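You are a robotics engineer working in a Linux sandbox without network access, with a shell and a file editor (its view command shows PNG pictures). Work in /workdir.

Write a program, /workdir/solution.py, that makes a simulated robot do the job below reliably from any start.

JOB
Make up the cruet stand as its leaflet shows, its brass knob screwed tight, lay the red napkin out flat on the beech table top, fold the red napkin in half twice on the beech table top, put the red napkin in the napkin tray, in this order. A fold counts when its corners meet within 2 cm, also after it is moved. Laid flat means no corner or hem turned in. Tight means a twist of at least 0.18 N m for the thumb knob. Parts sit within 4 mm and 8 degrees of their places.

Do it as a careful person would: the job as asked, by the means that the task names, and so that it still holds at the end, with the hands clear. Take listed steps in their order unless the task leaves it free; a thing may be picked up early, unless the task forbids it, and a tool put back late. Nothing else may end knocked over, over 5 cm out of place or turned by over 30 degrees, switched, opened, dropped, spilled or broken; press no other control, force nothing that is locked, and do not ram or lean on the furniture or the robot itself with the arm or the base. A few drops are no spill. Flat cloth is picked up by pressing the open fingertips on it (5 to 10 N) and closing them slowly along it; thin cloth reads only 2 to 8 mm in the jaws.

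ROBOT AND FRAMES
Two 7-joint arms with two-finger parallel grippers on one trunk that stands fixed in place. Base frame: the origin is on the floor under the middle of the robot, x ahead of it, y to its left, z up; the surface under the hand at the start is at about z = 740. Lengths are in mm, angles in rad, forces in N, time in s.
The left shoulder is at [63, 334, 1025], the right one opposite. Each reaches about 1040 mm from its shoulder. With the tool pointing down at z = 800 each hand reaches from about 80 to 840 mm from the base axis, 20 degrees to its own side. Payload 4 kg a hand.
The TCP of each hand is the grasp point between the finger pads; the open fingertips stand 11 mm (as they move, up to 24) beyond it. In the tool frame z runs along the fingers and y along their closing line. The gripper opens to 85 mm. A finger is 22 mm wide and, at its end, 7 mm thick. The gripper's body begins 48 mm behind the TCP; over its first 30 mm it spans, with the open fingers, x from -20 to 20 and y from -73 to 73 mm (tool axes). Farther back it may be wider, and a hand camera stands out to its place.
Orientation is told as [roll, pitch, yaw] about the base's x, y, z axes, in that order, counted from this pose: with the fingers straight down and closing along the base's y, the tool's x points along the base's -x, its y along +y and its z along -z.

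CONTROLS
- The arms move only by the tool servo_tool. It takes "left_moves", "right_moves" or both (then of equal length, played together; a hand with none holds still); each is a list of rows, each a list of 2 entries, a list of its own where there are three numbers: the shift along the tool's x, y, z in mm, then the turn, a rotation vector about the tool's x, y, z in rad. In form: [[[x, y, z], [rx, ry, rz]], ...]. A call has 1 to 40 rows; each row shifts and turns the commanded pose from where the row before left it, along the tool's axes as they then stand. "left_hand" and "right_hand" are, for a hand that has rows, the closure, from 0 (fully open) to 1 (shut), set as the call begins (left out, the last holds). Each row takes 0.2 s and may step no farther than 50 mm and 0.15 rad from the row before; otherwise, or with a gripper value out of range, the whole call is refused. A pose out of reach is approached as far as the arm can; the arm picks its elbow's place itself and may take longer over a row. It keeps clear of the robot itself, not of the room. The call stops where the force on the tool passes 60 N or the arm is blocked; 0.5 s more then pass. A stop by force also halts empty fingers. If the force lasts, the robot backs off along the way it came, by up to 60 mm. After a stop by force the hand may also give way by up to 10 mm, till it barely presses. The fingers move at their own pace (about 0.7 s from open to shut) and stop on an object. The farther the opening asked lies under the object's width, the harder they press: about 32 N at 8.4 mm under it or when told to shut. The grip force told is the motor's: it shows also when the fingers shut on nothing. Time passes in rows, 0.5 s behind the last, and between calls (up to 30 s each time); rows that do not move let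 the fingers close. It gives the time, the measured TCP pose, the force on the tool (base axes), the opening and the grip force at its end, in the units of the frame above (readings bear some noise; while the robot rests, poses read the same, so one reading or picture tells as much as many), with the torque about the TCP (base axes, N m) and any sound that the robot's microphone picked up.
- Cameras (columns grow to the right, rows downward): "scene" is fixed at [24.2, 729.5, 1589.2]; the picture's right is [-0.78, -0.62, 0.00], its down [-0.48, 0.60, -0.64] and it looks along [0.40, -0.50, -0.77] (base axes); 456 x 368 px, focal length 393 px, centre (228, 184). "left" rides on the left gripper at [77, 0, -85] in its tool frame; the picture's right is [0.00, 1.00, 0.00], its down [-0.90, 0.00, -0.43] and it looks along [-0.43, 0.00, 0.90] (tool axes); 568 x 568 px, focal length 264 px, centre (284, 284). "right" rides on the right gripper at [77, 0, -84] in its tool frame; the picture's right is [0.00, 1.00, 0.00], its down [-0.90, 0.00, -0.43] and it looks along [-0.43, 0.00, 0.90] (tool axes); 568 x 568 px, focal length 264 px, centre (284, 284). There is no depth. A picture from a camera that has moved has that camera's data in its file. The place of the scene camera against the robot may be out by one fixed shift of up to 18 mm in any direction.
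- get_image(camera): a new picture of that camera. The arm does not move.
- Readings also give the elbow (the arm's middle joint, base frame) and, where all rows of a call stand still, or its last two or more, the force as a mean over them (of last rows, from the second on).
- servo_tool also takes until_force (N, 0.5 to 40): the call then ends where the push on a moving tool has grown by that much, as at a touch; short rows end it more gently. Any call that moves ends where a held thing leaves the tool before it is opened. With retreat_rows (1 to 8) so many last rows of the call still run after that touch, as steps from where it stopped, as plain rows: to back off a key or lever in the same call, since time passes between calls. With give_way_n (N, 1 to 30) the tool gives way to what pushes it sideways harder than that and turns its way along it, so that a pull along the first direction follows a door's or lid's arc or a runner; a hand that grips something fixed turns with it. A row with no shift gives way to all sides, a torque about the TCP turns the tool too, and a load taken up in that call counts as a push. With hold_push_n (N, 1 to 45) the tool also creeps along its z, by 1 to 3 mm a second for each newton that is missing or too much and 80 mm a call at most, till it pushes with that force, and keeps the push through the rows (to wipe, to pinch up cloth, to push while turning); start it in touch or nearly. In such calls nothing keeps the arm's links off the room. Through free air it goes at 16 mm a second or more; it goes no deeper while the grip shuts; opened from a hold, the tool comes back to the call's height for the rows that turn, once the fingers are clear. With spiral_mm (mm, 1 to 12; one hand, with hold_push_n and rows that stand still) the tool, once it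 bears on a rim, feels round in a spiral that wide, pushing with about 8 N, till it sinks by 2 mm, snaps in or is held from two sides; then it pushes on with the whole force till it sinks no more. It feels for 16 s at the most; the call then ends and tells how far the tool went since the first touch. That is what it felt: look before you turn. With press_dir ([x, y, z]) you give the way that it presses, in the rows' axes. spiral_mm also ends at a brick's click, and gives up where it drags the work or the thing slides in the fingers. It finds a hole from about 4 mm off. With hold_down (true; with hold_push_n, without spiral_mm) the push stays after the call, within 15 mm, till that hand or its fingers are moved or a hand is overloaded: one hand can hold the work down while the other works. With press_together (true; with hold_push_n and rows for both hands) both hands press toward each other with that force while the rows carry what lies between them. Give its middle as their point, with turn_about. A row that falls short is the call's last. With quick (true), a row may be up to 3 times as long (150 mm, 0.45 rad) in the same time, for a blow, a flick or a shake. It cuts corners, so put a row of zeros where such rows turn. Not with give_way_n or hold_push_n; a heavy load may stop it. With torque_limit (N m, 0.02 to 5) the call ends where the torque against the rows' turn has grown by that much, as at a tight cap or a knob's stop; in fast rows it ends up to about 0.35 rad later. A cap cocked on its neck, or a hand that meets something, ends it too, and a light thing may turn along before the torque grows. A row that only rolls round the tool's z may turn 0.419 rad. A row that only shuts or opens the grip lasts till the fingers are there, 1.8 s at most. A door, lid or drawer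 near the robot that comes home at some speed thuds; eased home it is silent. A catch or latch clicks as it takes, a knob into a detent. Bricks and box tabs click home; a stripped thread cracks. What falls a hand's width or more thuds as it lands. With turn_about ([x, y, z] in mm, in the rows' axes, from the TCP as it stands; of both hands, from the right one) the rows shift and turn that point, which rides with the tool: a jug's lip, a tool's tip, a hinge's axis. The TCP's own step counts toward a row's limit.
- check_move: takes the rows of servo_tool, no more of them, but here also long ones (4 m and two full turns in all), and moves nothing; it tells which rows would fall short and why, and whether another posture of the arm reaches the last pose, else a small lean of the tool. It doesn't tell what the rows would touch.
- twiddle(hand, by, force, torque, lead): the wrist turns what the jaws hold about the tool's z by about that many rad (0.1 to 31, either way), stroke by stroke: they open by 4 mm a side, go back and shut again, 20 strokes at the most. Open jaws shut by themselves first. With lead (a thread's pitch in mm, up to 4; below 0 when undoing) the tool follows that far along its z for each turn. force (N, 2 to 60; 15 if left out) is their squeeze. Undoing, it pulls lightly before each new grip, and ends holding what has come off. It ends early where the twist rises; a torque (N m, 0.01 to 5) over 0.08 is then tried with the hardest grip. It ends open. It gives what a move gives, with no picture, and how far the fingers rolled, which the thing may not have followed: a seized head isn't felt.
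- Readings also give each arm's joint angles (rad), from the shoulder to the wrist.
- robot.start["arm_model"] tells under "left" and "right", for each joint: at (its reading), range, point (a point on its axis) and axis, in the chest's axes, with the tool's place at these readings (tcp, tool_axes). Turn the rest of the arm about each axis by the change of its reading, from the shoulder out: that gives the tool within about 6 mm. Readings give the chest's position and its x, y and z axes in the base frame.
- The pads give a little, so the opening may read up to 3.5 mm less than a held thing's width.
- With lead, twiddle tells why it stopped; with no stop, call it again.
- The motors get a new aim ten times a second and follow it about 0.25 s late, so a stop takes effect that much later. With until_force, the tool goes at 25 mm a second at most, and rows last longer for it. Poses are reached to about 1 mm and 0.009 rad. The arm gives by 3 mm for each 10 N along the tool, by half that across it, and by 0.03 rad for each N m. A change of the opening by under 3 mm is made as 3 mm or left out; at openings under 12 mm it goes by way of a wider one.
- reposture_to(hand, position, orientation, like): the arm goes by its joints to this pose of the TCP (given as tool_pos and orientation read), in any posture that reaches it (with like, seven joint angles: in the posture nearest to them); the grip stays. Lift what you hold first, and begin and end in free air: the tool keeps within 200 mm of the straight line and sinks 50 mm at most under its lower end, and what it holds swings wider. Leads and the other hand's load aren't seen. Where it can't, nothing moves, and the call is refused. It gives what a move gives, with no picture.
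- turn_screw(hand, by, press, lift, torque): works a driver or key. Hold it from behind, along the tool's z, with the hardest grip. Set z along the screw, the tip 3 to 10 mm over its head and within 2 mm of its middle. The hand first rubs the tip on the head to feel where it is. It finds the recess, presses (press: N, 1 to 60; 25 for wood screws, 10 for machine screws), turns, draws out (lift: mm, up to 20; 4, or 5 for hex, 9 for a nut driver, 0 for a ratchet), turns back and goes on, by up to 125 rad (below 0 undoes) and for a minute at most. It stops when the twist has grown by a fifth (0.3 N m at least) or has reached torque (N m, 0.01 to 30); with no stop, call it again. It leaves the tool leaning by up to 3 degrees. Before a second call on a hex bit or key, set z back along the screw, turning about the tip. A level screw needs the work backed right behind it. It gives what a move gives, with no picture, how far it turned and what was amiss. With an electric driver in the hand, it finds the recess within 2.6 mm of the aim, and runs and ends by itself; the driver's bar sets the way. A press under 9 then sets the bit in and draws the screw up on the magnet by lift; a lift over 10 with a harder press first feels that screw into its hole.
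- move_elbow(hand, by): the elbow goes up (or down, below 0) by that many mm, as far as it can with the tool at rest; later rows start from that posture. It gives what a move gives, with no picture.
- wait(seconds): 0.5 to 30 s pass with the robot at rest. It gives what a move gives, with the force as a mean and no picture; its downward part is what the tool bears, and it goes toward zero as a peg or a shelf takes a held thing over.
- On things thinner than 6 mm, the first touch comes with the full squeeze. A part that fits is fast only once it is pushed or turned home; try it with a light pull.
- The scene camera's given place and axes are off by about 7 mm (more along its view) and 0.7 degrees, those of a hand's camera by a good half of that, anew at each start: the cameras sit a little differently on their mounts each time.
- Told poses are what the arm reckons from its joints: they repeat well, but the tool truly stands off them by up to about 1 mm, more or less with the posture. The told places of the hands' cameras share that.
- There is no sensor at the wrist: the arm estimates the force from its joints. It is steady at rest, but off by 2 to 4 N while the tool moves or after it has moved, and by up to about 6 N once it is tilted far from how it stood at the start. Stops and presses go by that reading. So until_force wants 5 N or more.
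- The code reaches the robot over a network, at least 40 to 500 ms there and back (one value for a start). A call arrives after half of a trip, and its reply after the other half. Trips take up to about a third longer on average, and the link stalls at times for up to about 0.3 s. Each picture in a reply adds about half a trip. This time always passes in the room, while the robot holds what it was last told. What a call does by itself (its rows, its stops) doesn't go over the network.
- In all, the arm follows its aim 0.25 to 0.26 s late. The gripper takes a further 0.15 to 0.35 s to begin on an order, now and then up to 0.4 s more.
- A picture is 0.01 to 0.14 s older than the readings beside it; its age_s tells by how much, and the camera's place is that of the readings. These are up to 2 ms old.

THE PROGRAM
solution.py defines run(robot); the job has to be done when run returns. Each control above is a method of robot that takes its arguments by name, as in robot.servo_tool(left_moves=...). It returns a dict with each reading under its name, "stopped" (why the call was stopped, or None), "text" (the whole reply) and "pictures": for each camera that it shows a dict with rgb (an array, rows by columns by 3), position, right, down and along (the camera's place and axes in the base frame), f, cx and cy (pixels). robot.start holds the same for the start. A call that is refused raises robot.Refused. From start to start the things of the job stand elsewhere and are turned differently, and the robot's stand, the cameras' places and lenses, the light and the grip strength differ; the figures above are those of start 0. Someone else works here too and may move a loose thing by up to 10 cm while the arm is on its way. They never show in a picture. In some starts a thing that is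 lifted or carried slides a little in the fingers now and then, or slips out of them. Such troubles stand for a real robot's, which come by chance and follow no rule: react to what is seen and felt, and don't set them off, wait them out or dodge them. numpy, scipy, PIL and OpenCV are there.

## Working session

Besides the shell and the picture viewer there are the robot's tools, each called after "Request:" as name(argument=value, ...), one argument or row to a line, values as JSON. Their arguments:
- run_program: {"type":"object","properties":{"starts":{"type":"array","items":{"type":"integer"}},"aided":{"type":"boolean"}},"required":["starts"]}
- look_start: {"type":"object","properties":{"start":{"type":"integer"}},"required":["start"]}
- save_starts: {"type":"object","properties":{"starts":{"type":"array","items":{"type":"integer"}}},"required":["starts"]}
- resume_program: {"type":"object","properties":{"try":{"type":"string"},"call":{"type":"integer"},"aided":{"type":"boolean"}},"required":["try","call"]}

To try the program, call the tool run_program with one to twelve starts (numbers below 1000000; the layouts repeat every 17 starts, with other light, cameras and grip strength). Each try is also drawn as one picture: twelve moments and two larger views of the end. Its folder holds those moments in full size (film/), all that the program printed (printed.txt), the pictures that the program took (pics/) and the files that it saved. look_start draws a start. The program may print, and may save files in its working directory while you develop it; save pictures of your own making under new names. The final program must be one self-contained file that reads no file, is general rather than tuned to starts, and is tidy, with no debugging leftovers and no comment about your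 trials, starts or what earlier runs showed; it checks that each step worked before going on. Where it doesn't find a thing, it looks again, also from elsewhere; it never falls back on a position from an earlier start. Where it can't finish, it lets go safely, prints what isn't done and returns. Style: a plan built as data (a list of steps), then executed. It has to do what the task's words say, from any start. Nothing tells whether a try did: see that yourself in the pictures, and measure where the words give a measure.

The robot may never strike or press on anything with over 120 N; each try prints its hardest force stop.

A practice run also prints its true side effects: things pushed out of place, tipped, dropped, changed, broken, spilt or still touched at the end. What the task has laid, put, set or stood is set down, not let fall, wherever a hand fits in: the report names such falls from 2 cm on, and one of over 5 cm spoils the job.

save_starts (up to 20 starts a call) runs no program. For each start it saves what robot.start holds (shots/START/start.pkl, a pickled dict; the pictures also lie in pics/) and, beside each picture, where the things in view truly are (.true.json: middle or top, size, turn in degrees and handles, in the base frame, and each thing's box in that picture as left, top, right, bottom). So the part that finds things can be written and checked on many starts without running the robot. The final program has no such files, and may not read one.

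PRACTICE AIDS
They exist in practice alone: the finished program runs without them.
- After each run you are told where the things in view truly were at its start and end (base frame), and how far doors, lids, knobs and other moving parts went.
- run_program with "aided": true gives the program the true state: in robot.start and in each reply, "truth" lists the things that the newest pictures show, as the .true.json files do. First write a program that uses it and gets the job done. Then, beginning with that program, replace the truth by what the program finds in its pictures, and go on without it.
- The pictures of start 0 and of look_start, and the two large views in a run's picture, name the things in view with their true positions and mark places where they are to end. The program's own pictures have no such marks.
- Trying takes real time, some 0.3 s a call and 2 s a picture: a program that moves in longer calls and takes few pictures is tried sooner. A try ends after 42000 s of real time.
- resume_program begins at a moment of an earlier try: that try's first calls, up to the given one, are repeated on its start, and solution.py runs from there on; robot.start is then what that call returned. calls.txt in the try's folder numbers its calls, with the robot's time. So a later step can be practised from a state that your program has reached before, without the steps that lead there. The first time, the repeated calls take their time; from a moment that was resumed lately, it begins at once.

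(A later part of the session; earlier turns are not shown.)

```bash
cd /workdir && wc -l src/*.py && cat src/h_napkin.py
```

```text
   261 src/a_core.py
   220 src/b_vision.py
   389 src/c_things.py
    70 src/d_place.py
   511 src/e_cruet.py
    65 src/f_boxes.py
   124 src/f_cloth.py
   235 src/g_hands.py
   392 src/h_napkin.py
    71 src/y_plan.py
    38 src/z_dev.py
  2376 total


# ---------------------------------------------------------------- the napkin's steps

HALF = SIDE / 2
DRAWN_HEIGHT, DRAWN_BACK = 135.0, 220.0


class Napkin:
    """Spreading, folding and stowing the napkin."""

    def __init__(self, place, cruet):
        self.place, self.body, self.cruet = place, place.body, cruet
        self.hands = ClothHands(place)
        self.tray = self.basket = self.spot = self.cloth = None
        self.surveys, self.stalls, self.folded = 0, 0, False

    # ---- looking

    def survey(self):
        """Find the tray and the basket, and choose the spot on the beech top with the most room."""
        place = self.place
        aside = 45 * heading(2.4 * self.surveys) * min(self.surveys, 1)
        self.surveys += 1
        self.body.heeds_losses = False
        place.park("left")
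        views = [place.view_from("right", aside + [x, y, 1060], down(0, lean))
                 for x, y, lean in ((420, -350, 0), (420, -50, 0), (600, -50, 0.2), (600, -350, 0.2))]
        if self.spot is None:
            calibrate(place.eyes["right"], views)
        self.tray, self.basket = (find_box(views, kind, place.table) for kind in (TRAY, BASKET))
        spots = mesh(max(place.table.front + 180, 480) + np.arange(0, 30, 10),
                     place.table.left - np.arange(340, 560, 5), LYING).reshape(-1, 3)
        cloud = self.obstacles()
        room = (np.abs(spots[:, None, :2] - cloud[None, cloud[:, 2] < 790, :2]) - [30, 0]).max(2).min(1)
        self.spot = spots[np.argmax(np.minimum(room, 215) - 0.15 * np.abs(spots[:, 1] - 30))]

    def obstacles(self):
        return np.vstack([self.tray.cloud(), self.basket.cloud(), self.cruet.obstacles(None)[::3]])

    def look(self):
        """The napkin as it shows from over the work spot, else from other sides."""
        self.hands.part()
        self.place.park("left")
        views = [self.place.view_from("right", at(self.spot, 1040), TOOL_DOWN)]
        for aside in ([120, -220, 0], [-60, -220, 0], [0, 120, 0], None):
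            try:
                self.cloth = Cloth(views, self.spot, 480)
                if self.cloth.is_whole() or aside is None:
                    return self.cloth
            except Failed:
                if aside is None:
                    raise
            views.append(self.place.view_from("right", at(self.spot + aside, 1060), down(0, 0.2 * (aside[0] > 0))))

    # ---- spreading

    def draw_out(self, box):
        """Drag the napkin from a box onto the work spot by a bit of it that lies in a corner."""
        place, hands, hand = self.place, self.hands, "right"
        yaw = bearing(box.middle - self.body.arms[hand].shoulder)
        views = [place.view_from(hand, at(box.middle - 110 * heading(yaw), 930), down(yaw, 0.25))]
        if box is self.basket:
            box = self.basket = find_box(views, BASKET, place.table)
        heap, goal = Cloth(views, box.middle, 170, box.kind.floor + 8), self.spot + [-135, 165, 0]
        corner = min((box.point(box.kind.half * signs, box.kind.floor) for signs in itertools.product((1, -1), repeat=2)),
                     key=lambda point: apart(point, goal - 65 * LEFTWARD))
        closing = box.axes[:, 1]
        axes, rim = hands.level_axes(hand, corner, closing), box.cloud()
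        spots = heap.plane[::3, ::3].reshape(-1, 3) + UP * (11 * abs(axes[2, 0]) - 8)
        spots = spots[np.all([heap.covers(spots + by * closing) for by in (-20, 0, 20)], 0) & (box.outside_by(spots) < -12)]
        point = next((spot for spot in spots[np.argsort(np.linalg.norm(spots - corner, axis=1))]
                      if clearance(*tips_at(spot, axes, 36), 36, rim) > 7), None)
        if point is None:
            raise Failed(f"the fingers find no place to take the napkin in the {box.kind.name}")
        hands.pinch(heap, {hand: point}, closing, {hand: axes}, 36)
        self.drag(hand, point, closing, goal)

    def drag(self, hand, point, closing, goal, height=75):
        """Draw the pinched napkin to a point of the table, at first so high above it, and let go."""
        hands, way, axes = self.hands, unit(at(goal - point, 0)), self.body.aim[hand][1]
        stops = (at(point + min(9000 / height, apart(point, goal) / 2) * way, TABLE + height),
                 at(goal - min(100, apart(point, goal) / 3) * way, TABLE + max(35, height / 3.6)), at(goal, TABLE + 10))

        def winds_up(turned):
            poses = [hands.reaching(hand, stop, turned) for stop in stops]
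            return any(abs(self.body.foresee(hand, poses[:count])[0][6]) > 2.7 for count in (1, 2, 3))

        yaws = wrap(2 * (bearing(way) - bearing(closing))) / 2 + np.array(sorted(np.arange(-2.4, 2.5, 0.3), key=abs))
        choices = [down(bearing(axes[:, 1]) - np.pi / 2 + yaw) for yaw in yaws if abs(yaw) < 2]
        turned = next(itertools.filterfalse(winds_up, choices), axes)
        hands.lead({hand: at(point, TABLE + height)}, {hand: axes})
        for stop in stops:
            hands.lead({hand: stop}, {hand: turned})
        hands.release(heading(bearing(turned[:, 1])))

    def pinch_axes(self, points):
        """Tool axes with which both hands can pinch at {hand: point}, if there are any."""
        line, cloud = unit(points["left"] - points["right"]), self.obstacles()
        poses = {h: self.hands.reaching(h, points[h], axes, 48) for h, axes in facing(line, ALONG).items()}
        stretch = max(self.body.arms[hand].stretch(*pose) for hand, pose in poses.items())
        if apart(*points.values()) > 170 and (abs(line[0]) < 0.8 or stretch < 0.93) and all(
                points[h][0] > self.place.table.front + 12 and abs(pose[1][2, 1]) < 0.04 and pose[1][2, 2] < -0.93
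                and clearance(*pose, 48, cloud) > 6 for h, pose in poses.items()):
            return {hand: pose[1] for hand, pose in poses.items()}
        return None

    def holds(self, cloth):
        """Pairs of points to lift the napkin by, the best first: neighbouring corners, else tips far apart.

        Hung from opposite corners it would fold onto itself, so a lone corner is taken some way along its edge.
        Where it lies double, the fingers nip the very edge, so as to take only the layer that sticks out."""
        options, pairs = [], list(itertools.permutations(cloth.peaks(), 2))
        double = cloth.area < 0.6 * SIDE ** 2 and (self.stalls or self.folded) or cloth.area < 0.5 * SIDE ** 2
        ends = [id(first) for first, second in pairs if apart(first.point, second.point) > 400]
        for first, second in pairs:
            gap, points = apart(first.point, second.point), [p.point + 36 * p.inward for p in (first, second)]
            line = unit(second.point - first.point)
            likely = first.likeness > 0.45 or cloth.area > 0.65 * SIDE ** 2 or id(second) in ends and cloth.area > 0.4 * SIDE ** 2
            if likely and 0.45 < first.inward @ line < 0.9 and 250 < gap < 345:
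                inward = across(line) * np.sign(across(line) @ first.inward)
                points = [peak.point + along * line + 10 * inward for peak, along in ((first, 35), (second, -35))]
                options.append((1000 + 200 * (first.likeness + second.likeness) - abs(gap - SIDE) / 2,
                                [cloth.edge(point + 15 * inward, -inward) - 3 * inward if double and id(peak) not in ends
                                 else point for peak, point in zip((first, second), points)]))
                continue
            if first.likeness > 0.65 and gap > 345:
                for sign in (1, -1):
                    edge, inward = (turn(UP * side * np.pi / 4) @ first.inward for side in (sign, -sign))
                    length = apart(first.point, cloth.edge(first.point + 12 * first.inward, edge))
                    options.append((gap + length, [first.point + np.clip(length - 22, 21, 105) * edge + 26 * inward, points[1]]))
            options.append((gap, points))
        holds = []
        for _, points in sorted(options, key=lambda option: -option[0]):
            points = dict(zip(HANDS, sorted(points, key=lambda point: -point[1])))
            if apart(*points.values()) > 0.6 * max(apart(*p) for _, p in options) and self.pinch_axes(points) \
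                    and all(max(apart(points[h], other[h]) for h in HANDS) > 40 for other in holds):
                holds.append(points)
        return holds

    def gather(self, cloth):
        """Drag the napkin onto the work spot with one hand, by the bit nearest to where that is to end."""
        goal, cloud = self.spot + [-135, 165, 0], self.obstacles()
        for peak in sorted(cloth.peaks(), key=lambda peak: apart(peak.point, goal) - 1000 * (apart(peak.point, goal) > 150)):
            point, hand = peak.point + 30 * peak.inward, "left" if peak.point[1] > self.spot[1] + 80 else "right"
            axes = self.hands.level_axes(hand, point, peak.inward)
            if point[0] > self.place.table.front + 12 and min(box.outside_by(point) for box in (self.tray, self.basket)) > 0 \
                    and clearance(*tips_at(point, axes, 48), 48, cloud) > 6:
                self.place.park("right" if hand == "left" else "left")
                self.hands.pinch(cloth, {hand: point}, peak.inward, {hand: axes})
                return self.drag(hand, point, peak.inward, goal if apart(point, goal) > 150 else self.spot + [100, -100, 0])
        raise Failed("the fingers find no place to take the napkin")

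    def peel(self, cloth):
        """Nip the edge of a bundle beside its best corner and lift it high, so that its layers fall open."""
        goal, cloud = self.spot + [-135, 165, 0], self.obstacles()
        choices = [(peak, turn(UP * sign * np.pi / 4) @ peak.inward, turn(UP * -sign * np.pi / 4) @ peak.inward)
                   for peak in sorted(cloth.peaks(), key=lambda peak: -peak.likeness) for sign in (1, -1)]
        for peak, edge, inward in choices[self.stalls // 3 % 4:] + choices:
            point = cloth.edge(peak.point + 30 * edge + 30 * inward, -inward) - 3 * inward
            hand = "left" if point[1] > self.spot[1] + 80 else "right"
            axes = self.hands.level_axes(hand, point, edge)
            if point[0] > self.place.table.front + 12 and clearance(*tips_at(point, axes, 48), 48, cloud) > 6:
                self.place.park("right" if hand == "left" else "left")
                self.hands.pinch(cloth, {hand: point}, edge, {hand: axes})
                self.hands.lead({hand: at(point, TABLE + 200)}, {hand: axes})
                return self.drag(hand, self.spot + [130, -130, 0], edge, goal, 340)
        raise Failed("the fingers find no place to take the napkin")

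    def take(self, cloth, points):
        """Pinch the napkin with both hands, closing along the line between them."""
        hands, line = self.hands, unit(points["left"] - points["right"])
        hands.pinch(cloth, points, line, {h: hands.reaching(h, points[h], r, 48)[1] for h, r in facing(line, ALONG).items()})
        DEV(self, "pinched", 2)

    def hang(self, points, widest):
        """Lift the napkin by two points and pull it taut between them over the work spot; tells the hands' distance."""
        hands, span = self.hands, apart(*points.values())
        hands.carry(sum(points.values()) / 2, unit(points["left"] - points["right"]), span, 110, 25)
        hands.carry(self.spot, LEFTWARD, span - 15, 335, 30)
        return hands.tauten(self.spot, 335, widest)

    def draw_down(self, span, way):
        """Lay the hanging napkin onto the work spot, drawing it one way along a lane with room for the hands."""
        hang, cloud = np.interp(span, [240, 340], [SIDE - 25, 235]), self.obstacles()
        start = self.spot - way * (hang - 90)
        start[0] = max(start[0], 305)
        stops = [(start + along * way, height) for along, height in (
            (0, hang + 30), (25, hang - 25), (0.46 * hang, 0.58 * hang), (hang - 30, 60), (hang + 55, 10))]

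        def worth(lane):
            shift, slack = lane
            room = min(clearance(*tips_at(at(middle + (shift + sign * (span - slack + 52) / 2) * LEFTWARD, TABLE + height),
                                          down(np.pi), 52), 52, cloud) for middle, height in stops[2:] for sign in (1, -1))
            return min(room, 20) - 0.02 * abs(shift - max(span / 2 - 130, 0)) - 0.1 * slack

        shift, slack = max(itertools.product(np.arange(-60, 91, 15), (0, 40, 80, 120)), key=worth)
        for middle, height in stops[:-1]:
            self.hands.carry(middle + shift * LEFTWARD, LEFTWARD, span - slack, height)
        self.hands.set_down(stops[-1][0] + shift * LEFTWARD, way, span - slack, (-18, -17, -14, -4, 0))

    def smooth(self, cloth, ways):
        """Stroke out the corners that lie in these directions, where there is room for it."""
        for way in ways:
            point = cloth.tip(way) - 56 * way
            hand = "left" if point[1] > self.spot[1] else "right"
            axes = self.hands.level_axes(hand, point + 34 * way, way)
            if clearance(*tips_at(point + 34 * way, axes, 68), 68, self.obstacles()) > 6:
                self.place.park("right" if hand == "left" else "left")
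                self.hands.stroke(hand, point, way, axes)


    def lay_flat(self):
        """Hang the napkin up and lay it down till it is spread, turning it over if a corner stays tucked under."""
        stroked = False
        for _ in range(14):
            before, cloth = self.cloth, self.look()
            self.stalls = self.stalls + 1 if before and abs(cloth.area - before.area) < 0.06 * SIDE ** 2 else 0
            spread, holds = cloth.area / SIDE ** 2, self.holds(cloth)
            flaws = cloth.flaws(np.interp(self.stalls, [6, 14], [0.65, 0.5])) if spread > 0.88 else []
            points = holds[self.stalls // (4 if flaws else 2) % len(holds)] if holds else None
            DEV(self, "look", 1, cloth, points)
            log(">>   flaws", len(flaws), stroked, [round(p.likeness * 100) for p in cloth.peaks()])
            if spread > 0.915 and not flaws:
                return
            boxes = [box for box in (self.basket, self.tray) if np.mean(box.outside_by(cloth.outline) < 10) > 0.6]
            if boxes:
                self.draw_out(boxes[0])
            elif flaws and not stroked:
                self.smooth(cloth, flaws)
            elif spread < 0.28 and (self.folded or self.stalls % 3 == 2):
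                self.peel(cloth)
            elif points:
                way = AHEAD * np.sign(across(points["left"] - points["right"]) @ (cloth.middle - points["left"]))
                self.take(cloth, points)
                self.draw_down(self.hang(points, 380), -way if flaws else way)
            else:
                self.gather(cloth)
            stroked, self.folded = bool(flaws) and not stroked, self.folded and bool(boxes)
        raise Failed("the napkin would not lie flat")

    # ---- folding

    def corners_ahead(self, expected, way, line, within):
        """The corners that the hands are to fold onto, as their own cameras show them."""
        seen = {h: Cloth([self.place.look(h)], expected[h], 140).tip(way + sign * line) + way for h, sign in SIDES.items()}
        log(">>   goals", *(g.round().astype(int).tolist() for g in seen.values()))
        return {hand: seen[hand] if apart(seen[hand], expected[hand]) < within else expected[hand] for hand in HANDS}

    def overhang(self, hand, outward, aside):
        """How far a pinched corner, which shows beside the fingers, stands outward of their middle."""
        view, steps = self.place.look(hand), np.arange(-6, 30, 0.5)
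        points = at(self.hands.tips(hand), LYING) + steps[:, None, None] * outward + np.arange(10, 22, 0.5)[:, None] * aside
        red = (pick(view.colours()[..., 1], view.project(points)) > TINTS["red"][1][0]).sum(1) > 2
        log(">>   ear", hand, steps[red].max() if red.any() else None)
        return np.clip(steps[red].max(), 3, 22) if red.any() else 8

    def fold_once(self):
        """Hang the napkin by its far corners, lay its lower half toward the robot and bring the upper half back over it.

        The upper half ends a little to the left, so that both layers can be scooped up at the right end."""
        hands, cloth = self.hands, self.cloth
        ahead, left = cloth.directions()
        corners = {hand: cloth.corner(ahead, sign * left) for hand, sign in SIDES.items()}
        line, outward = crosswise(corners, ahead)
        points = {h: cloth.edge(corners[h] - 35 * sign * line - 25 * outward, outward) - 10 * outward for h, sign in SIDES.items()}
        self.take(cloth, points)
        tabs = {hand: self.overhang(hand, outward, sign * line) for hand, sign in SIDES.items()}
        span = self.hang(points, 270)
        if span < 215:
            self.draw_down(span, AHEAD)
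            raise Failed("the fingers took too much of the corners")
        self.folded = True
        drawn = at([max(self.place.table.front + 35, 385), self.spot[1]], LYING)
        for along, height in ((325, 292), (245, 255), (150, 170), (85, DRAWN_HEIGHT), (0, DRAWN_HEIGHT)):
            hands.carry(drawn + along * AHEAD, LEFTWARD, span, height)
        DEV(self, "pulled", 2)
        goals = {hand: drawn + 160 * AHEAD + sign * HALF * LEFTWARD for hand, sign in SIDES.items()}
        for within, stops in ((70, ((102, 115), (55, 72))), (20, ((12, 38),))):
            goals = self.corners_ahead(goals, AHEAD, LEFTWARD, within)
            line, way = crosswise(goals, AHEAD)
            ends = {h: goals[h] - tabs[h] * way + (7 - 46 * sign) * line for h, sign in SIDES.items()}
            line, way = crosswise(ends, AHEAD)
            for back, height in stops:
                hands.carry(sum(ends.values()) / 2 - back * way, line, span, height, 15)
        hands.set_down(sum(ends.values()) / 2, way, min(span, apart(*ends.values())), (12, 5, 0, 0, 0))

    def fold_twice(self, insets=(42, 15), tab=52, lean=0.2, force=6, drop=2.2):
        """Take the right end of the strip and turn it over onto the left end, drawn to the right if that is too far off."""
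        hands, cloth = self.hands, self.cloth
        ahead, left = cloth.directions()
        goals, ends = ({h: cloth.corner(side * left, sign * ahead) for h, sign in SIDES.items()} for side in (1, -1))
        line, way = crosswise(goals, left)
        leaned, cloud = turn(across(way) * lean), self.cruet.obstacles(None)

        def fits(pull):
            poses = {h: tips_at(at(goals[h] - pull * left - (tab - 20) * way - 22 * SIDES[h] * line, TABLE + 18), leaned @ axes)
                     for h, axes in facing(line, WRISTS_APART).items()}
            return all(self.body.arms[h].stretch(*pose) < 0.975 and clearance(*pose, 50, cloud) > 8 for h, pose in poses.items())

        most = min(goal[1] for goal in goals.values()) - DRAWN_BACK - self.tray.cloud()[:, 1].max() + 20
        pull = next((pull for pull in np.arange(0, most, 10) if fits(pull)), max(most, 0))
        log(">>   pull", pull, most)
        end_line, outward = crosswise(ends, -left)
        edges = {h: cloth.edge(ends[h] - SIDES[h] * inset * end_line - 25 * outward, outward) for h, inset in zip(HANDS, insets)}
        hands.scoop(cloth, edges, outward, facing(end_line, WRISTS_APART), 2, force, drop)
        start, span = np.mean([hands.tips(hand) for hand in HANDS], 0), apart(*map(hands.tips, HANDS))
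        hands.carry(start + (0 if pull else 20) * left, end_line, span, 30, 20, WRISTS_APART)
        DEV(self, "lifted", 2)
        if pull:
            goals = {hand: goal - pull * left for hand, goal in goals.items()}
            along = (sum(goals.values()) / 2 - start) @ left - DRAWN_BACK
            hands.carry(start + along * left, end_line, span, DRAWN_HEIGHT, 15, WRISTS_APART)
            DEV(self, "pulled", 2)
        for back, height, leaning in ((155, 108, 0.5), (tab + 50, 70, 0.9), (tab + 15, 40, 1), (tab, 18, 1)):
            slant = unit(span * line + 0 * way)
            hands.carry(goals["left"] - (insets[0] - 7) * line - back * way - span / 2 * slant, slant, span, height, 20,
                        WRISTS_APART, across(way) * lean * leaning)
            if pull and height > 50:
                goals = self.corners_ahead(goals, way, line, 50 if height > 100 else 20)
                line, way = crosswise(goals, way)
        DEV(self, "down", 2)
        hands.slip_out(way, facing(slant, WRISTS_APART), TABLE + 8)

    def smooth_corners(self):
        """Pat down the tips of the folded napkin's four corners."""
        cloth, hand = self.cloth, "right"
        ahead, left = cloth.directions()
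        corner = cloth.corner(left, ahead)
        self.hands.pat(hand, [corner - 2 * ahead - 3 * left, corner - 14 * ahead - 11 * left], down(bearing(ahead)))

    def check_shape(self, length, width):
        """Make sure that the napkin lies as a neat rectangle of this size from left to right and from near to far."""
        cloth = self.look()
        DEV(self, "strip" if length > HALF else "packet", 1, cloth)
        size = np.array([np.ptp(cloth.outline @ way) for way in cloth.directions()[::-1]])
        log(">>   size", size.round(), round(cloth.area / length / width, 2))
        if np.abs(size - [length, width]).max() > 40 or abs(cloth.area / (length * width) - 1) > 0.25:
            raise Failed("the corners of the napkin do not meet")

    # ---- stowing

    def stow(self):
        """Draw the folded napkin by its spine over the tray's rim, low, so that its layers stay together."""
        hands, hand, cloth = self.hands, "right", self.cloth
        if self.tray.outside_by(cloth.outline).max() < 0:
            return
        tray = self.tray = find_box([self.place.view_from(hand, at(self.tray.middle, 1040), TOOL_DOWN)], TRAY, self.place.table)
        ends = {h: cloth.corner(-LEFTWARD, sign * AHEAD) for h, sign in SIDES.items()}
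        line, outward = crosswise(ends, -LEFTWARD)
        spine = cloth.edge(sum(ends.values()) / 2 - 25 * outward, outward)
        hands.scoop(cloth, {hand: spine}, outward, {hand: down(bearing(line))}, 3, 14, 0)
        yaw = wrap(4 * tray.angle) / 4
        way, goal = heading(yaw - np.pi / 2), tray.middle + np.clip((spine - tray.middle) @ heading(yaw), -10, 10) * heading(yaw)
        hands.lead({hand: hands.tips(hand) + 25 * outward + 30 * UP}, {hand: down(bearing(line))})
        for along, height in ((-160, 55), (-50, 60), (10, 45), (20, 12)):
            if (goal + along * way - hands.tips(hand)) @ way > 0:
                hands.lead({hand: goal + along * way + height * UP}, {hand: down(yaw)})
                DEV(self, "drag", 2)
        hands.release(way)

    def check_tray(self):
        """Make sure that the napkin lies in the tray, still folded."""
        view = self.place.view_from("right", at(self.tray.middle, 1000), TOOL_DOWN)
        cloth = self.cloth = Cloth([view], self.tray.middle, 200, TRAY.floor + 6)
        DEV(self, "stowed", 1, cloth)
        size = np.array([np.ptp(cloth.outline @ way) for way in cloth.directions()[::-1]])
        log(">>   size", size.round(), round(cloth.area / HALF ** 2, 2))
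        if self.tray.outside_by(cloth.outline).max() > 0 or size.max() > HALF + 50:
            raise Failed("the napkin does not lie folded in the tray")

    def let_go(self):
        """Lower what the hands still hold onto the table, and draw them clear."""
        body, hands = self.body, self.hands
        body.play({hand: [body.aim[hand]] * 3 for hand in HANDS})
        hands.holding = tuple(hand for hand in hands.holding if not hands.empty([hand]))
        here = {hand: hands.tips(hand) for hand in hands.holding}
        axes, height = {h: body.aim[h][1] for h in here}, max((point[2] - TABLE for point in here.values()), default=0)
        if len(here) == 1 and height > 150:
            hand, = here
            hands.part()
            self.place.park("right" if hand == "left" else "left")
            self.drag(hand, self.spot + [130, -130, 0], axes[hand][:, 1], self.spot + [-135, 165, 0], 340)
        elif here:
            hands.holding, middle = (), sum(here.values()) / len(here)
            for goal, level in ((self.spot + 90 * AHEAD, height), (self.spot - 120 * AHEAD, 20)) if height > 150 else ((middle, 20),):
                hands.lead({h: at(p - middle + goal, TABLE + level) for h, p in here.items()}, axes)
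        hands.assume(dict(body.aim), 50)
        hands.rise(HANDS, 60)
        hands.part()
        for hand in HANDS:
            self.place.withdraw(hand)
```

```bash
cd /workdir && cat src/g_hands.py src/y_plan.py
```

```text
# ---------------------------------------------------------------- handling cloth

SIDES = {"left": 1, "right": -1}
AHEAD, LEFTWARD = np.eye(3)[:2]


def tips_at(point, axes, opening=0.0):
    """The pose that puts the fingertips at a point."""
    return np.asarray(point, float) - axes[:, 2] * tip_reach(opening), axes


def stance(anchors, outward, axes, inner, outer, height=0.0, tilt=0.0):
    """Poses and opening that put the pads so far outward of {hand: anchor}, the outer finger raised by a tilt."""
    opening, lean = outer - inner, turn(across(outward) * -tilt)
    offset = outward * (inner + opening / 2 * np.cos(tilt)) + UP * (height + (opening / 2 + 7) * abs(np.sin(tilt)))
    return {h: tips_at(point + offset, lean @ axes[h], opening) for h, point in anchors.items()}, opening


def crosswise(points, way):
    """The direction from the right hand's point to the left one's, and the one square to it that is nearest to `way`."""
    line = unit(at(points["left"] - points["right"], 0))
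    return line, across(line) * np.sign(across(line) @ way)


def facing(line, turns):
    """Tool axes for both hands on a line from the right one to the left, each with its own yaw and lean along it."""
    return {hand: down(bearing(line) + yaw, lean, bearing(line)) for hand, (yaw, lean) in zip(HANDS, turns)}


ALONG = (np.pi / 2, 0), (np.pi / 2, 0)
WRISTS_APART = (np.pi, -0.07), (0, 0.12)


class ClothHands:
    """The ways in which the fingers take, carry and let go of cloth."""

    def __init__(self, place):
        self.place, self.body = place, place.body
        self.holding = ()

    def tips(self, hand):
        position, axes = self.body.pose(hand)
        return position + axes[:, 2] * tip_reach(self.body.width(hand))

    def reaching(self, hand, point, axes, opening=0.0):
        """The pose with the fingertips at a point, leaned as far as it takes to reach there."""
        axes = self.body.leaning(hand, tips_at(point, axes, opening)[0], axes, 0.985)
        return tips_at(point, axes, opening)

    def level_axes(self, hand, point, closing):
        """Tool axes that close along a level direction, leaned about it as far as it takes to reach a point."""
        arm = self.body.arms[hand]
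        outward = across(closing) * np.sign(across(closing) @ (point - arm.shoulder))
        leaned = [down(bearing(outward), lean) for lean in np.arange(0, 0.8, 0.04)]
        return next((axes for axes in leaned if arm.stretch(*tips_at(point + 50 * UP, axes)) < 0.98), leaned[-1])

    def empty(self, hands):
        return [hand for hand in hands if self.body.width(hand) < 0.2]

    def check_hold(self):
        for hand in self.empty(self.holding):
            raise Failed(f"the napkin is not in the {hand} hand")

    def lead(self, points, axes, step=20.0, **options):
        """Move the shut fingertips of one hand or both straight to {hand: point}, keeping hold of the cloth."""
        poses = {h: self.reaching(h, p, axes[h]) for h, p in points.items()}
        for _ in range(2):
            touched = self.body.move(poses, step, **options)
            self.check_hold()
            if touched or not self.body.now["stopped"]:
                break
        return touched

    def carry(self, middle, line, span, height, step=20.0, turns=ALONG, lean=np.zeros(3), **options):
        """Bring both hands onto a line, so high above the table."""
        points = {hand: at(middle + sign * span / 2 * line, TABLE + height) for hand, sign in SIDES.items()}
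        return self.lead(points, {h: turn(lean) @ axes for h, axes in facing(line, turns).items()}, step, **options)

    def tauten(self, middle, height, widest):
        """Draw the hands apart till the cloth between them is straight, and tell their distance."""
        span = 0.0
        for _ in range(3):
            touched = self.carry(middle, LEFTWARD, widest, height, 10, until_force=5)
            before, span = span, apart(*map(self.tips, HANDS))
            if not touched or span - before < 15:
                break
        DEV(self, f"taut{span:.0f}", 2)
        return span - 8

    def hover(self, poses, opening):
        """Bring the hands, from their own sides, over some poses, and tell what they see from there."""
        middle = np.mean([p for p, _ in poses.values()], 0)
        for hand, (position, axes) in sorted(poses.items(), reverse=True):
            self.place.travel(hand, at(position + 50 * unit(position - middle), CLEAR), axes, opening=opening)
        self.assume({h: self.reaching(h, at(p, TABLE + 70), r) for h, (p, r) in poses.items()}, opening)
        return {hand: self.place.look(hand) for hand in poses}

    def descend(self, poses, opening):
        self.assume(poses, opening, 30)
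        for hand, pose in poses.items():
            self.body.settle(hand, *pose, 1.0)

    def assume(self, poses, opening, step=45.0):
        self.body.move(poses, step, opening=dict.fromkeys(poses, opening))

    def bear(self, stances, force):
        """Press down on the cloth in the first stance, and keep pressing while the fingers go through the others."""
        body = self.body
        for (last, _), (poses, opening) in zip([stances[0], *stances], stances):
            rows = 7 if poses is last else 3
            body.play({h: [(at(p, body.aim[h][0][2] + min(p[2] - last[h][0][2], 0)), r)] * rows for h, (p, r) in poses.items()},
                      dict.fromkeys(poses, opening), hold_push_n=force)
            body.aim.update({hand: body.pose(hand) for hand in poses})
            DEV(self, f"w{opening:.0f}", 3)

    def squeeze(self, hands, **options):
        """Fingers that met thin cloth may rest on it lightly: ease them and shut again till they press."""
        body = self.body
        for _ in range(3):
            light = {h: body.width(h) + 2.5 for h in hands if body.now[h + "_grip_force"] < 16 and not self.empty([h])}
            for openings in (light, dict.fromkeys(light, 0)) if light else ():
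                body.play({hand: [body.aim[hand]] for hand in light}, openings, **options)

    def pinch(self, cloth, points, closing, axes, opening=48):
        """Gather the cloth at {hand: point} between the fingertips; a hand that misses tries again farther in."""
        poses, _ = stance({h: p + 8 * UP for h, p in points.items()}, closing, axes, -opening / 2, opening / 2)
        views = self.hover(poses, opening)
        poses = {h: (p + cloth.shift_in(views[h], p), r) for h, (p, r) in poses.items()}
        self.descend(poses, opening)
        self.holding = tuple(points)
        for force in (6.5, 8, 10):
            self.bear([(poses, opening), (poses, 0)], force)
            self.squeeze(poses)
            thick = [hand for hand in poses if self.body.width(hand) > 3.2]
            if thick:
                self.rise(thick, 16)
            poses = {h: (p + 7 * unit(at(cloth.middle - p, 0)), r) for h, (p, r) in poses.items() if self.body.width(h) < 0.6}
            if not poses:
                return
            log(">>   missed", *poses)
            self.rise(poses, 14)
            self.assume({h: (p + 6 * UP, r) for h, (p, r) in poses.items()}, opening)
            self.assume(poses, opening)
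        raise Failed("the fingers do not get hold of the napkin")

    def set_down(self, middle, way, span, beyond):
        """Land two pinched corners, coming from so far beyond and moving inward, so that their tips trail out;
        then press them on the table and open outward, which draws their ridges flat."""
        line = across(way) * np.sign(across(way)[1])
        for along, height, wider in zip(beyond, (27, 18, 9, 4, 4), (4, -14, -30, -26, 0)):
            self.carry(middle + along * way, line, span + wider, height, 8)
        DEV(self, "laid", 2)
        poses, self.holding = dict(self.body.aim), ()
        self.bear([({h: (p + SIDES[h] * opening / 2 * line, r) for h, (p, r) in poses.items()}, opening)
                   for opening in (0, 18, 36, 52)], 6)
        DEV(self, "unpinched", 2)
        self.rise(poses)

    def stroke(self, hand, point, outward, axes):
        """Pin the cloth at a point with one finger and smooth it outward with the other."""
        stances = [stance({hand: at(point, TABLE + 9)}, outward, {hand: axes}, 0, w, tilt=0.025) for w in (4, 26, 48, 68)]
        self.hover(*stances[0])
        self.descend(*stances[0])
        self.bear(stances, 5)
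        self.rise([hand])

    def rise(self, hands, by=70):
        self.body.move({h: self.reaching(h, self.tips(h) + by * UP, self.body.aim[h][1], self.body.width(h)) for h in hands})

    def scoop(self, cloth, edges, outward, axes, cells, force, drop):
        """Take all layers at {hand: point of an edge}: one finger pins them on the stripe that lies so many cells in,
        and the other, set lower by a drop, pushes the edge up to it."""
        body, pins, widest = self.body, {}, 0
        for hand, view in self.hover(*stance(edges, outward, axes, -cells * CELL - 6, 8)).items():
            edge = edges[hand] + cloth.shift_in(view, edges[hand])
            stripe = Cloth([view], edge, 110).on_stripe(edge - cells * CELL * outward, across(outward), 16)
            bite = max(apart(stripe, edge), cells * CELL) + 3.5
            pins[hand], widest = at(edge - bite * outward, TABLE + 5 * cells + 1), max(widest, bite + 6)
            log(">>   bite", round(apart(stripe, edge)))
        stances = [stance(pins, outward, axes, 0, w, tilt=-drop / (w + 7)) for w in np.linspace(widest, 16, 2 * cells)]
        self.descend(*stances[0])
        self.bear(stances, force)
        heights = {hand: body.pose(hand)[0][2] + 4.5 for hand in edges}
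        for _ in range(4):
            lacking = {hand: height - body.pose(hand)[0][2] for hand, height in heights.items()}
            if max(map(abs, lacking.values())) > 0.7:
                body.move({hand: (body.aim[hand][0] + by * UP, None) for hand, by in lacking.items()})
        body.move({h: (body.aim[h][0] - 6.5 * outward, None) for h in edges}, 1.5, opening=dict.fromkeys(edges, 0))
        self.squeeze(edges)
        self.holding = tuple(edges)
        self.check_hold()
        DEV(self, "scooped")

    def release(self, ahead):
        """Open the fingers without pushing on the cloth behind them, and rise."""
        hands, self.holding = self.holding, ()
        self.assume(*stance({h: self.tips(h) for h in hands}, ahead, {h: self.body.aim[h][1] for h in hands}, -6, 34))
        self.rise(hands, 80)

    def slip_out(self, ahead, upright, level):
        """Open the upper fingers of leaning hands, draw the lower ones from under the cloth, and brush its edge down."""
        held, axes = {h: self.tips(h) for h in self.holding}, {h: self.body.aim[h][1] for h in self.holding}
        upper, self.holding = {h: r[:, 1] * np.sign(r[2, 1]) for h, r in axes.items()}, ()
        for opening, by in ((12, 0), (26, 0), (26, 8)):
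            self.assume({h: tips_at(held[h] + upper[h] * opening / 2 + by * ahead, axes[h], opening) for h in held},
                        opening, 5 if by else 45)
        DEV(self, "opened", 2)
        for inner, height in ((-12, 8), (0, 6), (20, 4), (42, 2)):
            poses, _ = stance({h: at(p, level) for h, p in held.items()}, ahead, upright, inner, inner + 50, height)
            self.assume(poses, 50, 5)
            DEV(self, f"brush{inner}", 3)
        self.bear([(poses, 50)], 8)
        self.rise(poses)

    def pat(self, hand, points, axes):
        """Press shut fingertips on the cloth at some points."""
        self.place.travel(hand, at(points[0], CLEAR), axes, opening=0)
        for point in points:
            self.body.move({hand: self.reaching(hand, point + 38 * UP, axes)})
            pose = self.reaching(hand, point + 11 * UP, axes)
            self.body.move({hand: pose}, 14)
            self.bear([({hand: pose}, 0)], 6)
            self.rise([hand], 40)

    def part(self):
        """Raise both hands off the cloth and draw each to its own side."""
        body = self.body
        here = {hand: body.aim[hand][0] for hand in HANDS}
        if apart(*here.values()) < 330:
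            away = unit(at(here["left"] - here["right"], 0))
            for rise, spread in ((CLEAR + 20, 20 * away), (CLEAR + 60, 40 * away + [0, 110, 0])):
                goals = {h: at(here[h] + s * spread, max(here[h][2], rise)) for h, s in SIDES.items()}
                body.move({h: (p, body.leaning(h, p, body.aim[h][1], 0.985)) for h, p in goals.items()})


# ---------------------------------------------------------------- the plan

Step = collections.namedtuple("Step", "name action let_go back", defaults=[0])
TRIES = 5


def make_plan(cruet, napkin):
    """The steps in their order, each with its way to free the hands and how many steps to go back after a failure."""
    def fitting(shape):
        return functools.partial(cruet.fit, shape)

    def checking(length, width):
        return functools.partial(napkin.check_shape, length, width)

    return [Step("find the cruet stand and its parts", cruet.survey, cruet.let_go),
            Step("put the post over the rod", fitting(POST), cruet.let_go),
            Step("start the knob on the thread", cruet.start_knob, cruet.let_go),
            Step("screw the knob down", cruet.tighten_knob, cruet.let_go),
            Step("bring the wells within reach", cruet.bring_stand_in_reach, cruet.let_go),
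            *(Step(f"put the {shape.name} in its well", fitting(shape), cruet.let_go) for shape in BOTTLES),
            Step("make room on the beech top", cruet.clear_stand_away, cruet.let_go),
            Step("make sure the knob is tight", cruet.tighten_knob, cruet.let_go),
            Step("check the cruet stand", cruet.check, cruet.let_go),
            Step("find the tray and the basket", napkin.survey, napkin.let_go),
            Step("lay the napkin out flat", napkin.lay_flat, napkin.let_go),
            Step("fold the napkin in half", napkin.fold_once, napkin.let_go, back=1),
            Step("check the first fold", checking(SIDE, HALF), napkin.let_go, back=2),
            Step("fold the napkin in half again", napkin.fold_twice, napkin.let_go, back=1),
            Step("check the second fold", checking(HALF, HALF), napkin.let_go, back=4),
            Step("put the napkin in the tray", napkin.stow, napkin.let_go, back=1),
            Step("check the napkin in the tray", napkin.check_tray, napkin.let_go, back=6)]


def carry_out(step):
    """Do a step and tell whether it worked; if it did not, the hands are freed."""
    try:
        log("== STEP", step.name, _n[0])
        step.action()
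        return True
    except Failed as trouble:
        print(f"Trouble with '{step.name}': {trouble}")
        log("!! FAILED", step.name, _n[0], trouble)
    try:
        step.let_go()
    except Failed as trouble:
        print(f"Trouble while letting go: {trouble}")
        log("!! LETGO", trouble)
    return False


def execute(plan, index=0):
    failures = collections.Counter()
    while index < len(plan):
        step = plan[index]
        if carry_out(step):
            index += 1
            continue
        failures[step.name] += 1
        if failures[step.name] >= TRIES:
            print("Not done:", "; ".join(left.name for left in plan[index:]))
            return
        index -= step.back
    print("All steps are done.")


def run(robot):
    place = Workplace(robot)
    cruet = Cruet(place)
    execute(make_plan(cruet, Napkin(place, cruet)))
```

```bash
cd /workdir && cat src/f_cloth.py && cat exp/dv2.py && cat src/z_dev.py && cat exp/loop.py
```

```text
# ---------------------------------------------------------------- seeing the napkin

SIDE, CELL, LYING = 318.0, 19.7, TABLE + 1
Peak = collections.namedtuple("Peak", "point inward likeness")


def across(way):
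    """The level direction to the left of another."""
    return np.cross(UP, unit(at(way, 0)))


def disc(radius):
    return cv2.getStructuringElement(cv2.MORPH_ELLIPSE, (2 * radius + 1,) * 2)


class Cloth:
    """The napkin as some views show it: mapped from straight above, a millimetre to a cell."""

    def __init__(self, views, middle, half=330, level=LYING, least=2500):
        self.views, self.level = views, level
        self.origin = at(middle, level) - [half, half, 0]
        self.plane = self.origin + mesh(np.arange(2 * half), np.arange(2 * half), 0)
        red = (mean_tint(views, "red", self.plane) > 0).astype(np.uint8)
        labels, count = ndimage.label(cv2.morphologyEx(red, cv2.MORPH_CLOSE, disc(9)))
        sizes = np.bincount(labels.ravel(), minlength=2)[1:]
        if sizes.max() < least:
            raise Failed("the napkin was not found")
        self.mask = ndimage.binary_fill_holes(labels == sizes.argmax() + 1)
        self.area, self.middle = float(self.mask.sum()), self.plane[self.mask].mean(0)
        border = max(cv2.findContours(self.mask.astype(np.uint8), cv2.RETR_EXTERNAL, cv2.CHAIN_APPROX_NONE)[0], key=len)
        self.outline = self.plane[border[:, 0, 1], border[:, 0, 0]]

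    def covers(self, points):
        return pick(self.mask.astype(np.float32), (points - self.origin)[..., 1::-1]) > 0.5

    def is_whole(self):
        """Whether the views reach beyond the outline all round."""
        beyond = self.outline + 12 * np.array([unit(way) for way in self.outline - self.middle])
        return np.mean(sum(view.sees(beyond) for view in self.views) < 0.5) < 0.02

    def shift_in(self, view, near):
        """How far off a later, closer view has the cloth around a point."""
        points = at(near, self.level) + mesh(*[np.arange(-70, 71, 2)] * 2, 0).reshape(-1, 3)
        points = points[np.all([view.sees(points + 7 * way) > 0.9 for way in ring(4)], 0)]
        seen = Cloth([view], near, 110, self.level, 600).covers(points)
        shifts = mesh(*[np.arange(-9, 10)] * 2, 0).reshape(-1, 3)
        misses = [np.mean(seen != self.covers(points - shift)) + 0.0012 * np.linalg.norm(shift) for shift in shifts]
        if min(misses) > 0.5 * seen.mean():
            raise Failed("the napkin is no longer where it was")
        return shifts[np.argmin(misses)]

    def directions(self):
        """The two directions of its edges that are nearest to ahead and to the left."""
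        angle = np.radians(cv2.minAreaRect(self.outline[:, :2].astype(np.float32))[2])
        return heading(wrap(4 * angle) / 4), heading(wrap(4 * angle) / 4 + np.pi / 2)

    def flaws(self, least):
        """The outward directions of those corners of the spread napkin that are rumpled or turned in."""
        sound, first = [peak.point for peak in self.peaks() if peak.likeness > least], bearing(sum(self.directions()))
        ways = [heading(first + quarter * np.pi / 2) for quarter in range(4)]
        return [way for way in ways if all(apart(point, self.tip(way)) > 25 for point in sound)]

    def paleness(self, points):
        """From 0 on the red ground to 1 on a stripe."""
        seen = sum(view.sees(points) for view in self.views)
        redness = sum(pick(view.colours()[..., 1], view.project(points)) * view.sees(points) for view in self.views)
        return np.clip((0.65 - redness / np.maximum(seen, 1e-3)) / 0.5, 0, 1) * (seen > 0.9) * self.covers(points)

    def on_stripe(self, point, way, reach=24):
        """The nearest point on a stripe that runs about along `way` near a point."""
        offsets = np.arange(-reach, reach + 0.1, 0.5)
        patch = at(point, self.level) + offsets[:, None, None] * across(way) + np.arange(-9, 10)[:, None] * unit(at(way, 0))
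        profile = ndimage.gaussian_filter1d(np.median(self.paleness(patch), 1), 5)
        if np.ptp(profile) < 0.2:
            raise Failed("the napkin's middle stripe cannot be made out")
        return at(point, self.level) + offsets[profile.argmax()] * across(way)

    def edge(self, point, way):
        """Where the cloth ends, going from a point on it along `way`."""
        line = at(point, self.level) + np.outer(np.arange(0, 400, 0.5), unit(at(way, 0)))
        return line[np.argmin(self.covers(line))]

    def tip(self, way):
        """The point of the outline that lies farthest along a direction."""
        return self.outline[np.argmax(self.outline @ way)]

    def corner(self, first, second):
        """Where the two edges meet that face these directions; a curled tip does not count."""
        tip, normals, levels = self.tip(first + second), [], []
        for facing, other in ((first, second), (second, first)):
            lines = tip - np.arange(14, 62, 2)[:, None, None] * other - np.arange(-25, 25, 0.5)[:, None] * facing
            covered = self.covers(lines)
            rim = lines[np.arange(len(lines)), covered.argmax(1)]
            rim = rim[covered.any(1) & ~covered[:, 0] & (sum(view.sees(rim + 4 * facing) for view in self.views) > 0.9)]
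            if len(rim) < 10:
                return tip
            slope, level = np.polyfit(rim @ other, rim @ facing, 1)
            normals.append((facing - slope * other)[:2])
            levels.append(level)
        return at(np.linalg.solve(normals, levels), self.level)

    def peaks(self):
        """The jutting points of the outline, each with its likeness to a flat, pointed corner of the napkin."""
        line = ndimage.gaussian_filter1d(self.outline, 2, axis=0, mode="wrap")
        before, after = np.roll(line, 30, 0) - line, np.roll(line, -30, 0) - line
        sharpness = (before * after).sum(1) / np.linalg.norm(before, axis=1) / np.linalg.norm(after, axis=1)
        sharpness[~self.covers(line + (before + after) / 3)] = -1
        peaks = []
        for index in np.flatnonzero((sharpness == ndimage.maximum_filter1d(sharpness, 50, mode="wrap")) & (sharpness > -0.8)):
            ways = [unit(line[(index + 56 * sign) % len(line)] - line[(index + 12 * sign) % len(line)]) for sign in (1, -1)]
            steps = np.arange(6, 74, 2.0)
            patch = line[index] + steps[:, None, None] * ways[0] + steps[:, None] * ways[1]
            pale, likeness = self.paleness(patch), 0.0
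            for first, second in itertools.product(np.arange(30, 46, 2), repeat=2):
                stripes = np.add.outer(np.abs(steps - first) < 3, np.abs(steps - second) < 3)
                likeness = max(likeness, np.corrcoef(stripes.ravel(), pale.ravel() + 1e-6 * stripes.ravel())[0, 1])
            likeness *= self.covers(patch).mean() ** 2 * np.clip(2.5 - 3 * abs(ways[0] @ ways[1]), 0, 1)
            inward, around = unit(before[index] + after[index]), mesh(*[np.arange(-32, 33)] * 2, 0)
            depths = around[self.covers(line[index] + around)] @ unit(ways[0] + ways[1])
            likeness *= np.interp(np.sum(depths < depths.min() + 10), [190, 240], [1, 0.7])
            peaks.append(Peak(line[index], inward, likeness))
        return peaks
# dev hooks for the integrated program
VERB=[1]
KN2={}
def nap(b):
    t=thing(b,'red napkin')
    if t: KN2['n']=t
    return KN2.get('n')
def corners(b): return np.array(nap(b)['own_corners'])
_s=[0]
def save(im,name):
    _s[0]+=1; cv2.imwrite(f's{_s[0]:02d}_{name}.png',im[:,:,::-1])
def snap(b,name,cam='scene',c=(520,60)):
    p=pic(b,cam); im=p['rgb']
    if cam=='scene':
        v=at(c,830)-p['position']; u=int(p['cx']+p['f']*(v@p['right'])/(v@p['along'])); w=int(p['cy']+p['f']*(v@p['down'])/(v@p['along']))
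        im=cv2.resize(cv2.copyMakeBorder(im,130,130,130,130,0)[w:w+260,u:u+260],(520,520),interpolation=cv2.INTER_CUBIC)
    save(im,name)
_vinit=View.__init__
def _v2(self,picture,*a): _vinit(self,picture,*a); self.rgb=np.ascontiguousarray(picture['rgb'])
View.__init__=_v2
def spread(C): return int(max(np.linalg.norm(p-q) for p in C for q in C))
def brief(C):
    I=lambda v:np.round(v).astype(int).tolist()
    if spread(C)<75:
        o=np.argsort(C[:,2]); H=C*[1,1,0]
        return 'order',''.join(map(str,o)),I(C[o[0]]),I(C[o[1:]]-C[o[0]]),'SPREAD',spread(C),spread(H)
    for a,b,c,d in ((0,1,3,2),(0,3,1,2)):
        if max(np.linalg.norm(C[a]-C[b]),np.linalg.norm(C[c]-C[d]))<75:
            out=[]
            for i,j in sorted(((a,b),(c,d)),key=lambda p:-C[p[0]][1]):
                if C[i][2]>C[j][2]: i,j=j,i
                out+=[f'{i}{j}',I(C[i]),I(C[j]-C[i])]
            return out
    return (I(C),)
def shot(nk,cl,name,marks=(),half=260,c=None):
    b=nk.body; c=nk.spot+[30,0,0] if c is None else c; g=(np.arange(400)-199.5)*half/200
    P=mesh(c[0]-g,c[1]-g,cl.level); im=np.zeros((400,400,3),np.uint8)
    for v in cl.views[::-1]:
        px=v.project(P).astype(np.float32); m=v.sees(P)>0.5
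        im[m]=cv2.remap(v.rgb,px[...,0],px[...,1],cv2.INTER_CUBIC)[m]
    uv=lambda k:(int(200+(c[1]-k[1])*200/half),int(200+(c[0]-k[0])*200/half))
    C=corners(b); pk=cl.peaks()
    for i,k in enumerate(C): cv2.circle(im,uv(k),2,(0,255,255),-1); cv2.putText(im,str(i),(uv(k)[0]+4,uv(k)[1]-4),0,.45,(0,255,255),1)
    for k in marks: cv2.drawMarker(im,uv(k),(0,255,0),cv2.MARKER_CROSS,12,2)
    for p in pk: cv2.putText(im,f'{p.likeness*10:.0f}',uv(p.point-18*p.inward),0,.5,(255,255,255),2)
    cv2.putText(im,f"{_os.path.basename(_os.getcwd())[-8:]} #{_n[0]} {nap(b)['lies_open']} a{cl.area/SIDE**2:.2f}",(4,392),0,.55,(0,255,0),2)
    save(im,name); log(f'>> {name} call',_n[0],'t',b.now['time_s'],'open',nap(b)['lies_open'],'area',round(cl.area/SIDE**2,3),*brief(C))
def keep(nk):
    w,c=nk.place,nk.cruet
    _pickle.dump(dict(eyes={h:(e.mount,e.beech) for h,e in w.eyes.items()},table=dict(w.table.__dict__),stand=(c.stand.middle,c.stand.angle,c.stand.tints),board=c.board,
       boxes=[(x.middle,x.angle) for x in (nk.tray,nk.basket)],spot=nk.spot),open('state.pkl','wb'))
DEVCAMS={}
def DEV(o,tag,level=1,cloth=None,points=None):
    if cloth is not None:
        keep(o); return shot(o,cloth,tag,list((points or {}).values()),*((130,cloth.middle) if cloth.area<0.33*SIDE**2 and tag!='look' else ()))
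    if not hasattr(o,'body'): return log('>>  ',tag)
    b=o.body
    if level>VERB[0] and tag not in DEVCAMS: return log('>>  ',tag) if level<3 else None
    for h in DEVCAMS.get(tag,''): snap(b,tag+h,{'l':'left','r':'right','s':'scene'}[h])
    if not DEVCAMS.get(tag): pic(b,'scene')
    C=corners(b); hs=getattr(o,'hands',o)
    log(f'>>   {tag:8s} #{_n[0]}',*brief(C),'tips',[(hs.tips(h).round().astype(int).tolist(),b.width(h)) for h in HANDS])
def resumed(robot,run):
    import glob
    w=Workplace(robot); st=_pickle.load(open(glob.glob(f'/workdir/runs/{run}*/state.pkl')[0],'rb'))
    for h,(m,be) in st['eyes'].items(): w.eyes[h].mount,w.eyes[h].beech=m,be
    w.table=Table.__new__(Table); w.table.__dict__.update(st['table'])
    c=Cruet(w); c.stand=Stand(*st['stand']); c.board=st['board']; c.fitted=list(SHAPES)
    nk=Napkin(w,c); w.body.heeds_losses=False
    if 'boxes' in st: nk.tray,nk.basket=[Box(k,*a) for k,a in zip((TRAY,BASKET),st['boxes'])]; nk.spot=st['spot']
    return nk,w.body
def oblique(nk,name,p,frm,h='right',dist=150,lean=0.8):
    """view of point p from the side `frm` (bearing)"""
    b=nk.body; R=down(frm,-lean); cam=at(p+dist*heading(frm),TABLE+135); pos=cam-R@np.array([77,0,-85.])
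    nk.place.travel(h,pos,down(frm),opening=85); b.go(h,at(pos,pos[2]+30),R); v=nk.place.look(h); u=v.project(at(p,748)).astype(int)
    im=cv2.copyMakeBorder(v.rgb,100,100,100,100,0)[u[1]+20:u[1]+180,u[0]+20:u[0]+180]; save(cv2.resize(im,(400,400),interpolation=cv2.INTER_CUBIC),name)
    b.go(h,at(pos,900),down(frm))

# ---- development aids
import time as _time, json as _json, pickle as _pickle, os as _os
_call=Body.call
_n=[0]
def log(*a):
    with open('log.txt','a') as f: _print(*a,file=f)
import builtins as _b
_print=_b.print
def _logged(self,control,**a):
    t=_time.time(); r=_call(self,control,**a); _n[0]+=1
    hs=[h for h in HANDS if h+'_moves' in a or a.get('hand')==h]
    if control=='get_image':
        if SAVE_PICS:
            c=dict(r['pictures'][a['camera']]); c['png']=cv2.imencode('.jpg',c.pop('rgb'),[cv2.IMWRITE_JPEG_QUALITY,93,cv2.IMWRITE_JPEG_SAMPLING_FACTOR,cv2.IMWRITE_JPEG_SAMPLING_FACTOR_444])[1]
            with open('data.pkl','ab') as f: _pickle.dump(dict(n=_n[0],cam=a['camera'],pic=c,truth=r.get('truth'),tag=TAG[0],now={k:v for k,v in self.now.items() if k.startswith(('left_','right_'))}),f)
        n=[t for t in (r.get('truth') or []) if t['name']=='red napkin']
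        if DEV_LOG: log(f'#{_n[0]}   pic',a['camera'],*([n[0].get('own_corners'),n[0].get('lies_open')] if n else []))
        return r
    extra={k:str(v)[:150] for k,v in r.items() if not k.startswith(('left_','right_','chest','left joints','right joints','stopped')) and k not in('text','truth','pictures','time_s')}
    if DEV_LOG and 'time_s' in r: log(f"#{_n[0]} {r['time_s']} {control[:5]}",*[f"{h[0].upper()}{len(a.get(h+'_moves',[]))} {np.round(r[h+'_tool_pos'],1).tolist()} {np.round(r[h+'_orientation'],2).tolist()} q{np.round(r[h+'_joint angles'][3:],1).tolist()} F{np.round(r[h+'_wrist_force']).astype(int).tolist()} w{r[h+'_grip_width']} g{r[h+'_grip_force']}" for h in hs],(r['stopped'] or '')[:75],f'[{_time.time()-t:.0f}s]',extra or '')
    return r
DEV_LOG=True
SAVE_PICS=True
TAG=['']
Body.call=_logged
_init=Body.__init__
def _init2(self,robot):
    if 'arm_model' not in robot.start:
        robot.start['arm_model']=_pickle.load(open('/workdir/shots/0/start.pkl','rb'))['arm_model']
    if 'left_tool_pos' not in robot.start: robot.start.update(robot.wait(seconds=0.5))
    _init(self,robot)
Body.__init__=_init2
def thing(b,name):
    for t in b.now.get('truth') or []:
        if t['name']==name and 'centre' in t: return t
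def pic(b,c): return b.call('get_image',camera=c)['pictures'][c]
def DEV(*a): pass
VERB[0]=2
DEVCAMS.update(scooped='l',lifted='lr',down='l')
T0=_time.time(); CAP=50*60
_lg=Body.call
def _capped(self,control,**a):
    if _time.time()-T0>CAP: log('!! TIME CAP'); raise SystemExit
    return _lg(self,control,**a)
Body.call=_capped
TRIES=3
def pairs(C):
    return min(max(np.linalg.norm(C[a]-C[b]),np.linalg.norm(C[c]-C[d])) for a,b,c,d in ((0,1,3,2),(0,3,1,2)))
def attempt(nk,name,f):
    def g():
        try: f()
        except (Failed,SystemExit): raise
        except Exception:
            import traceback; log('!! EXC',traceback.format_exc()); raise Failed('exception')
    ok=carry_out(Step(name,g,nk.let_go)); log(f'>> == {name}: {ok} call {_n[0]} real {(_time.time()-T0)/60:.0f} min'); return ok
def closeups(nk,tag,top=True):
    TAG[0]=tag
    for h in HANDS: nk.place.look(h)
    TAG[0]=''
def packet_views(nk,tag):
    cl=nk.cloth; c=cl.corner(LEFTWARD,AHEAD); TAG[0]=tag
    nk.place.view_from('right',at(cl.middle+[20,0,0],900),TOOL_DOWN); TAG[0]=''
def rounds(nk):
    b=nk.body
    while True:
        if not attempt(nk,'flat',nk.lay_flat): continue
        if not attempt(nk,'fold1',lambda:(nk.fold_once(),closeups(nk,'strip'))): continue
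        attempt(nk,'check1',lambda:nk.check_shape(SIDE,HALF)); g=pairs(corners(b)); log('>> RESULT1',round(g))
        if g>22: continue
        if not attempt(nk,'fold2',lambda:(nk.fold_twice(),closeups(nk,'packet'))): continue
        attempt(nk,'check2',lambda:(nk.check_shape(HALF,HALF),packet_views(nk,'packet_top'))); g=spread(corners(b)); log('>> RESULT2',g)
        if g>32: continue
        if not attempt(nk,'stow',nk.stow): continue
        attempt(nk,'check3',lambda:(nk.check_tray(),packet_views(nk,'tray_top'))); log('>> RESULT3',spread(corners(b)))
        nk.place.withdraw('right')
def run(robot):
    place=Workplace(robot); cruet=Cruet(place); nk=Napkin(place,cruet); plan=make_plan(cruet,nk)
    execute(plan[:[s.name for s in plan].index('lay the napkin out flat')]); log(f'>> == cruet done {len(cruet.fitted)} real {(_time.time()-T0)/60:.0f} min')
    if nk.spot is not None: rounds(nk)
```

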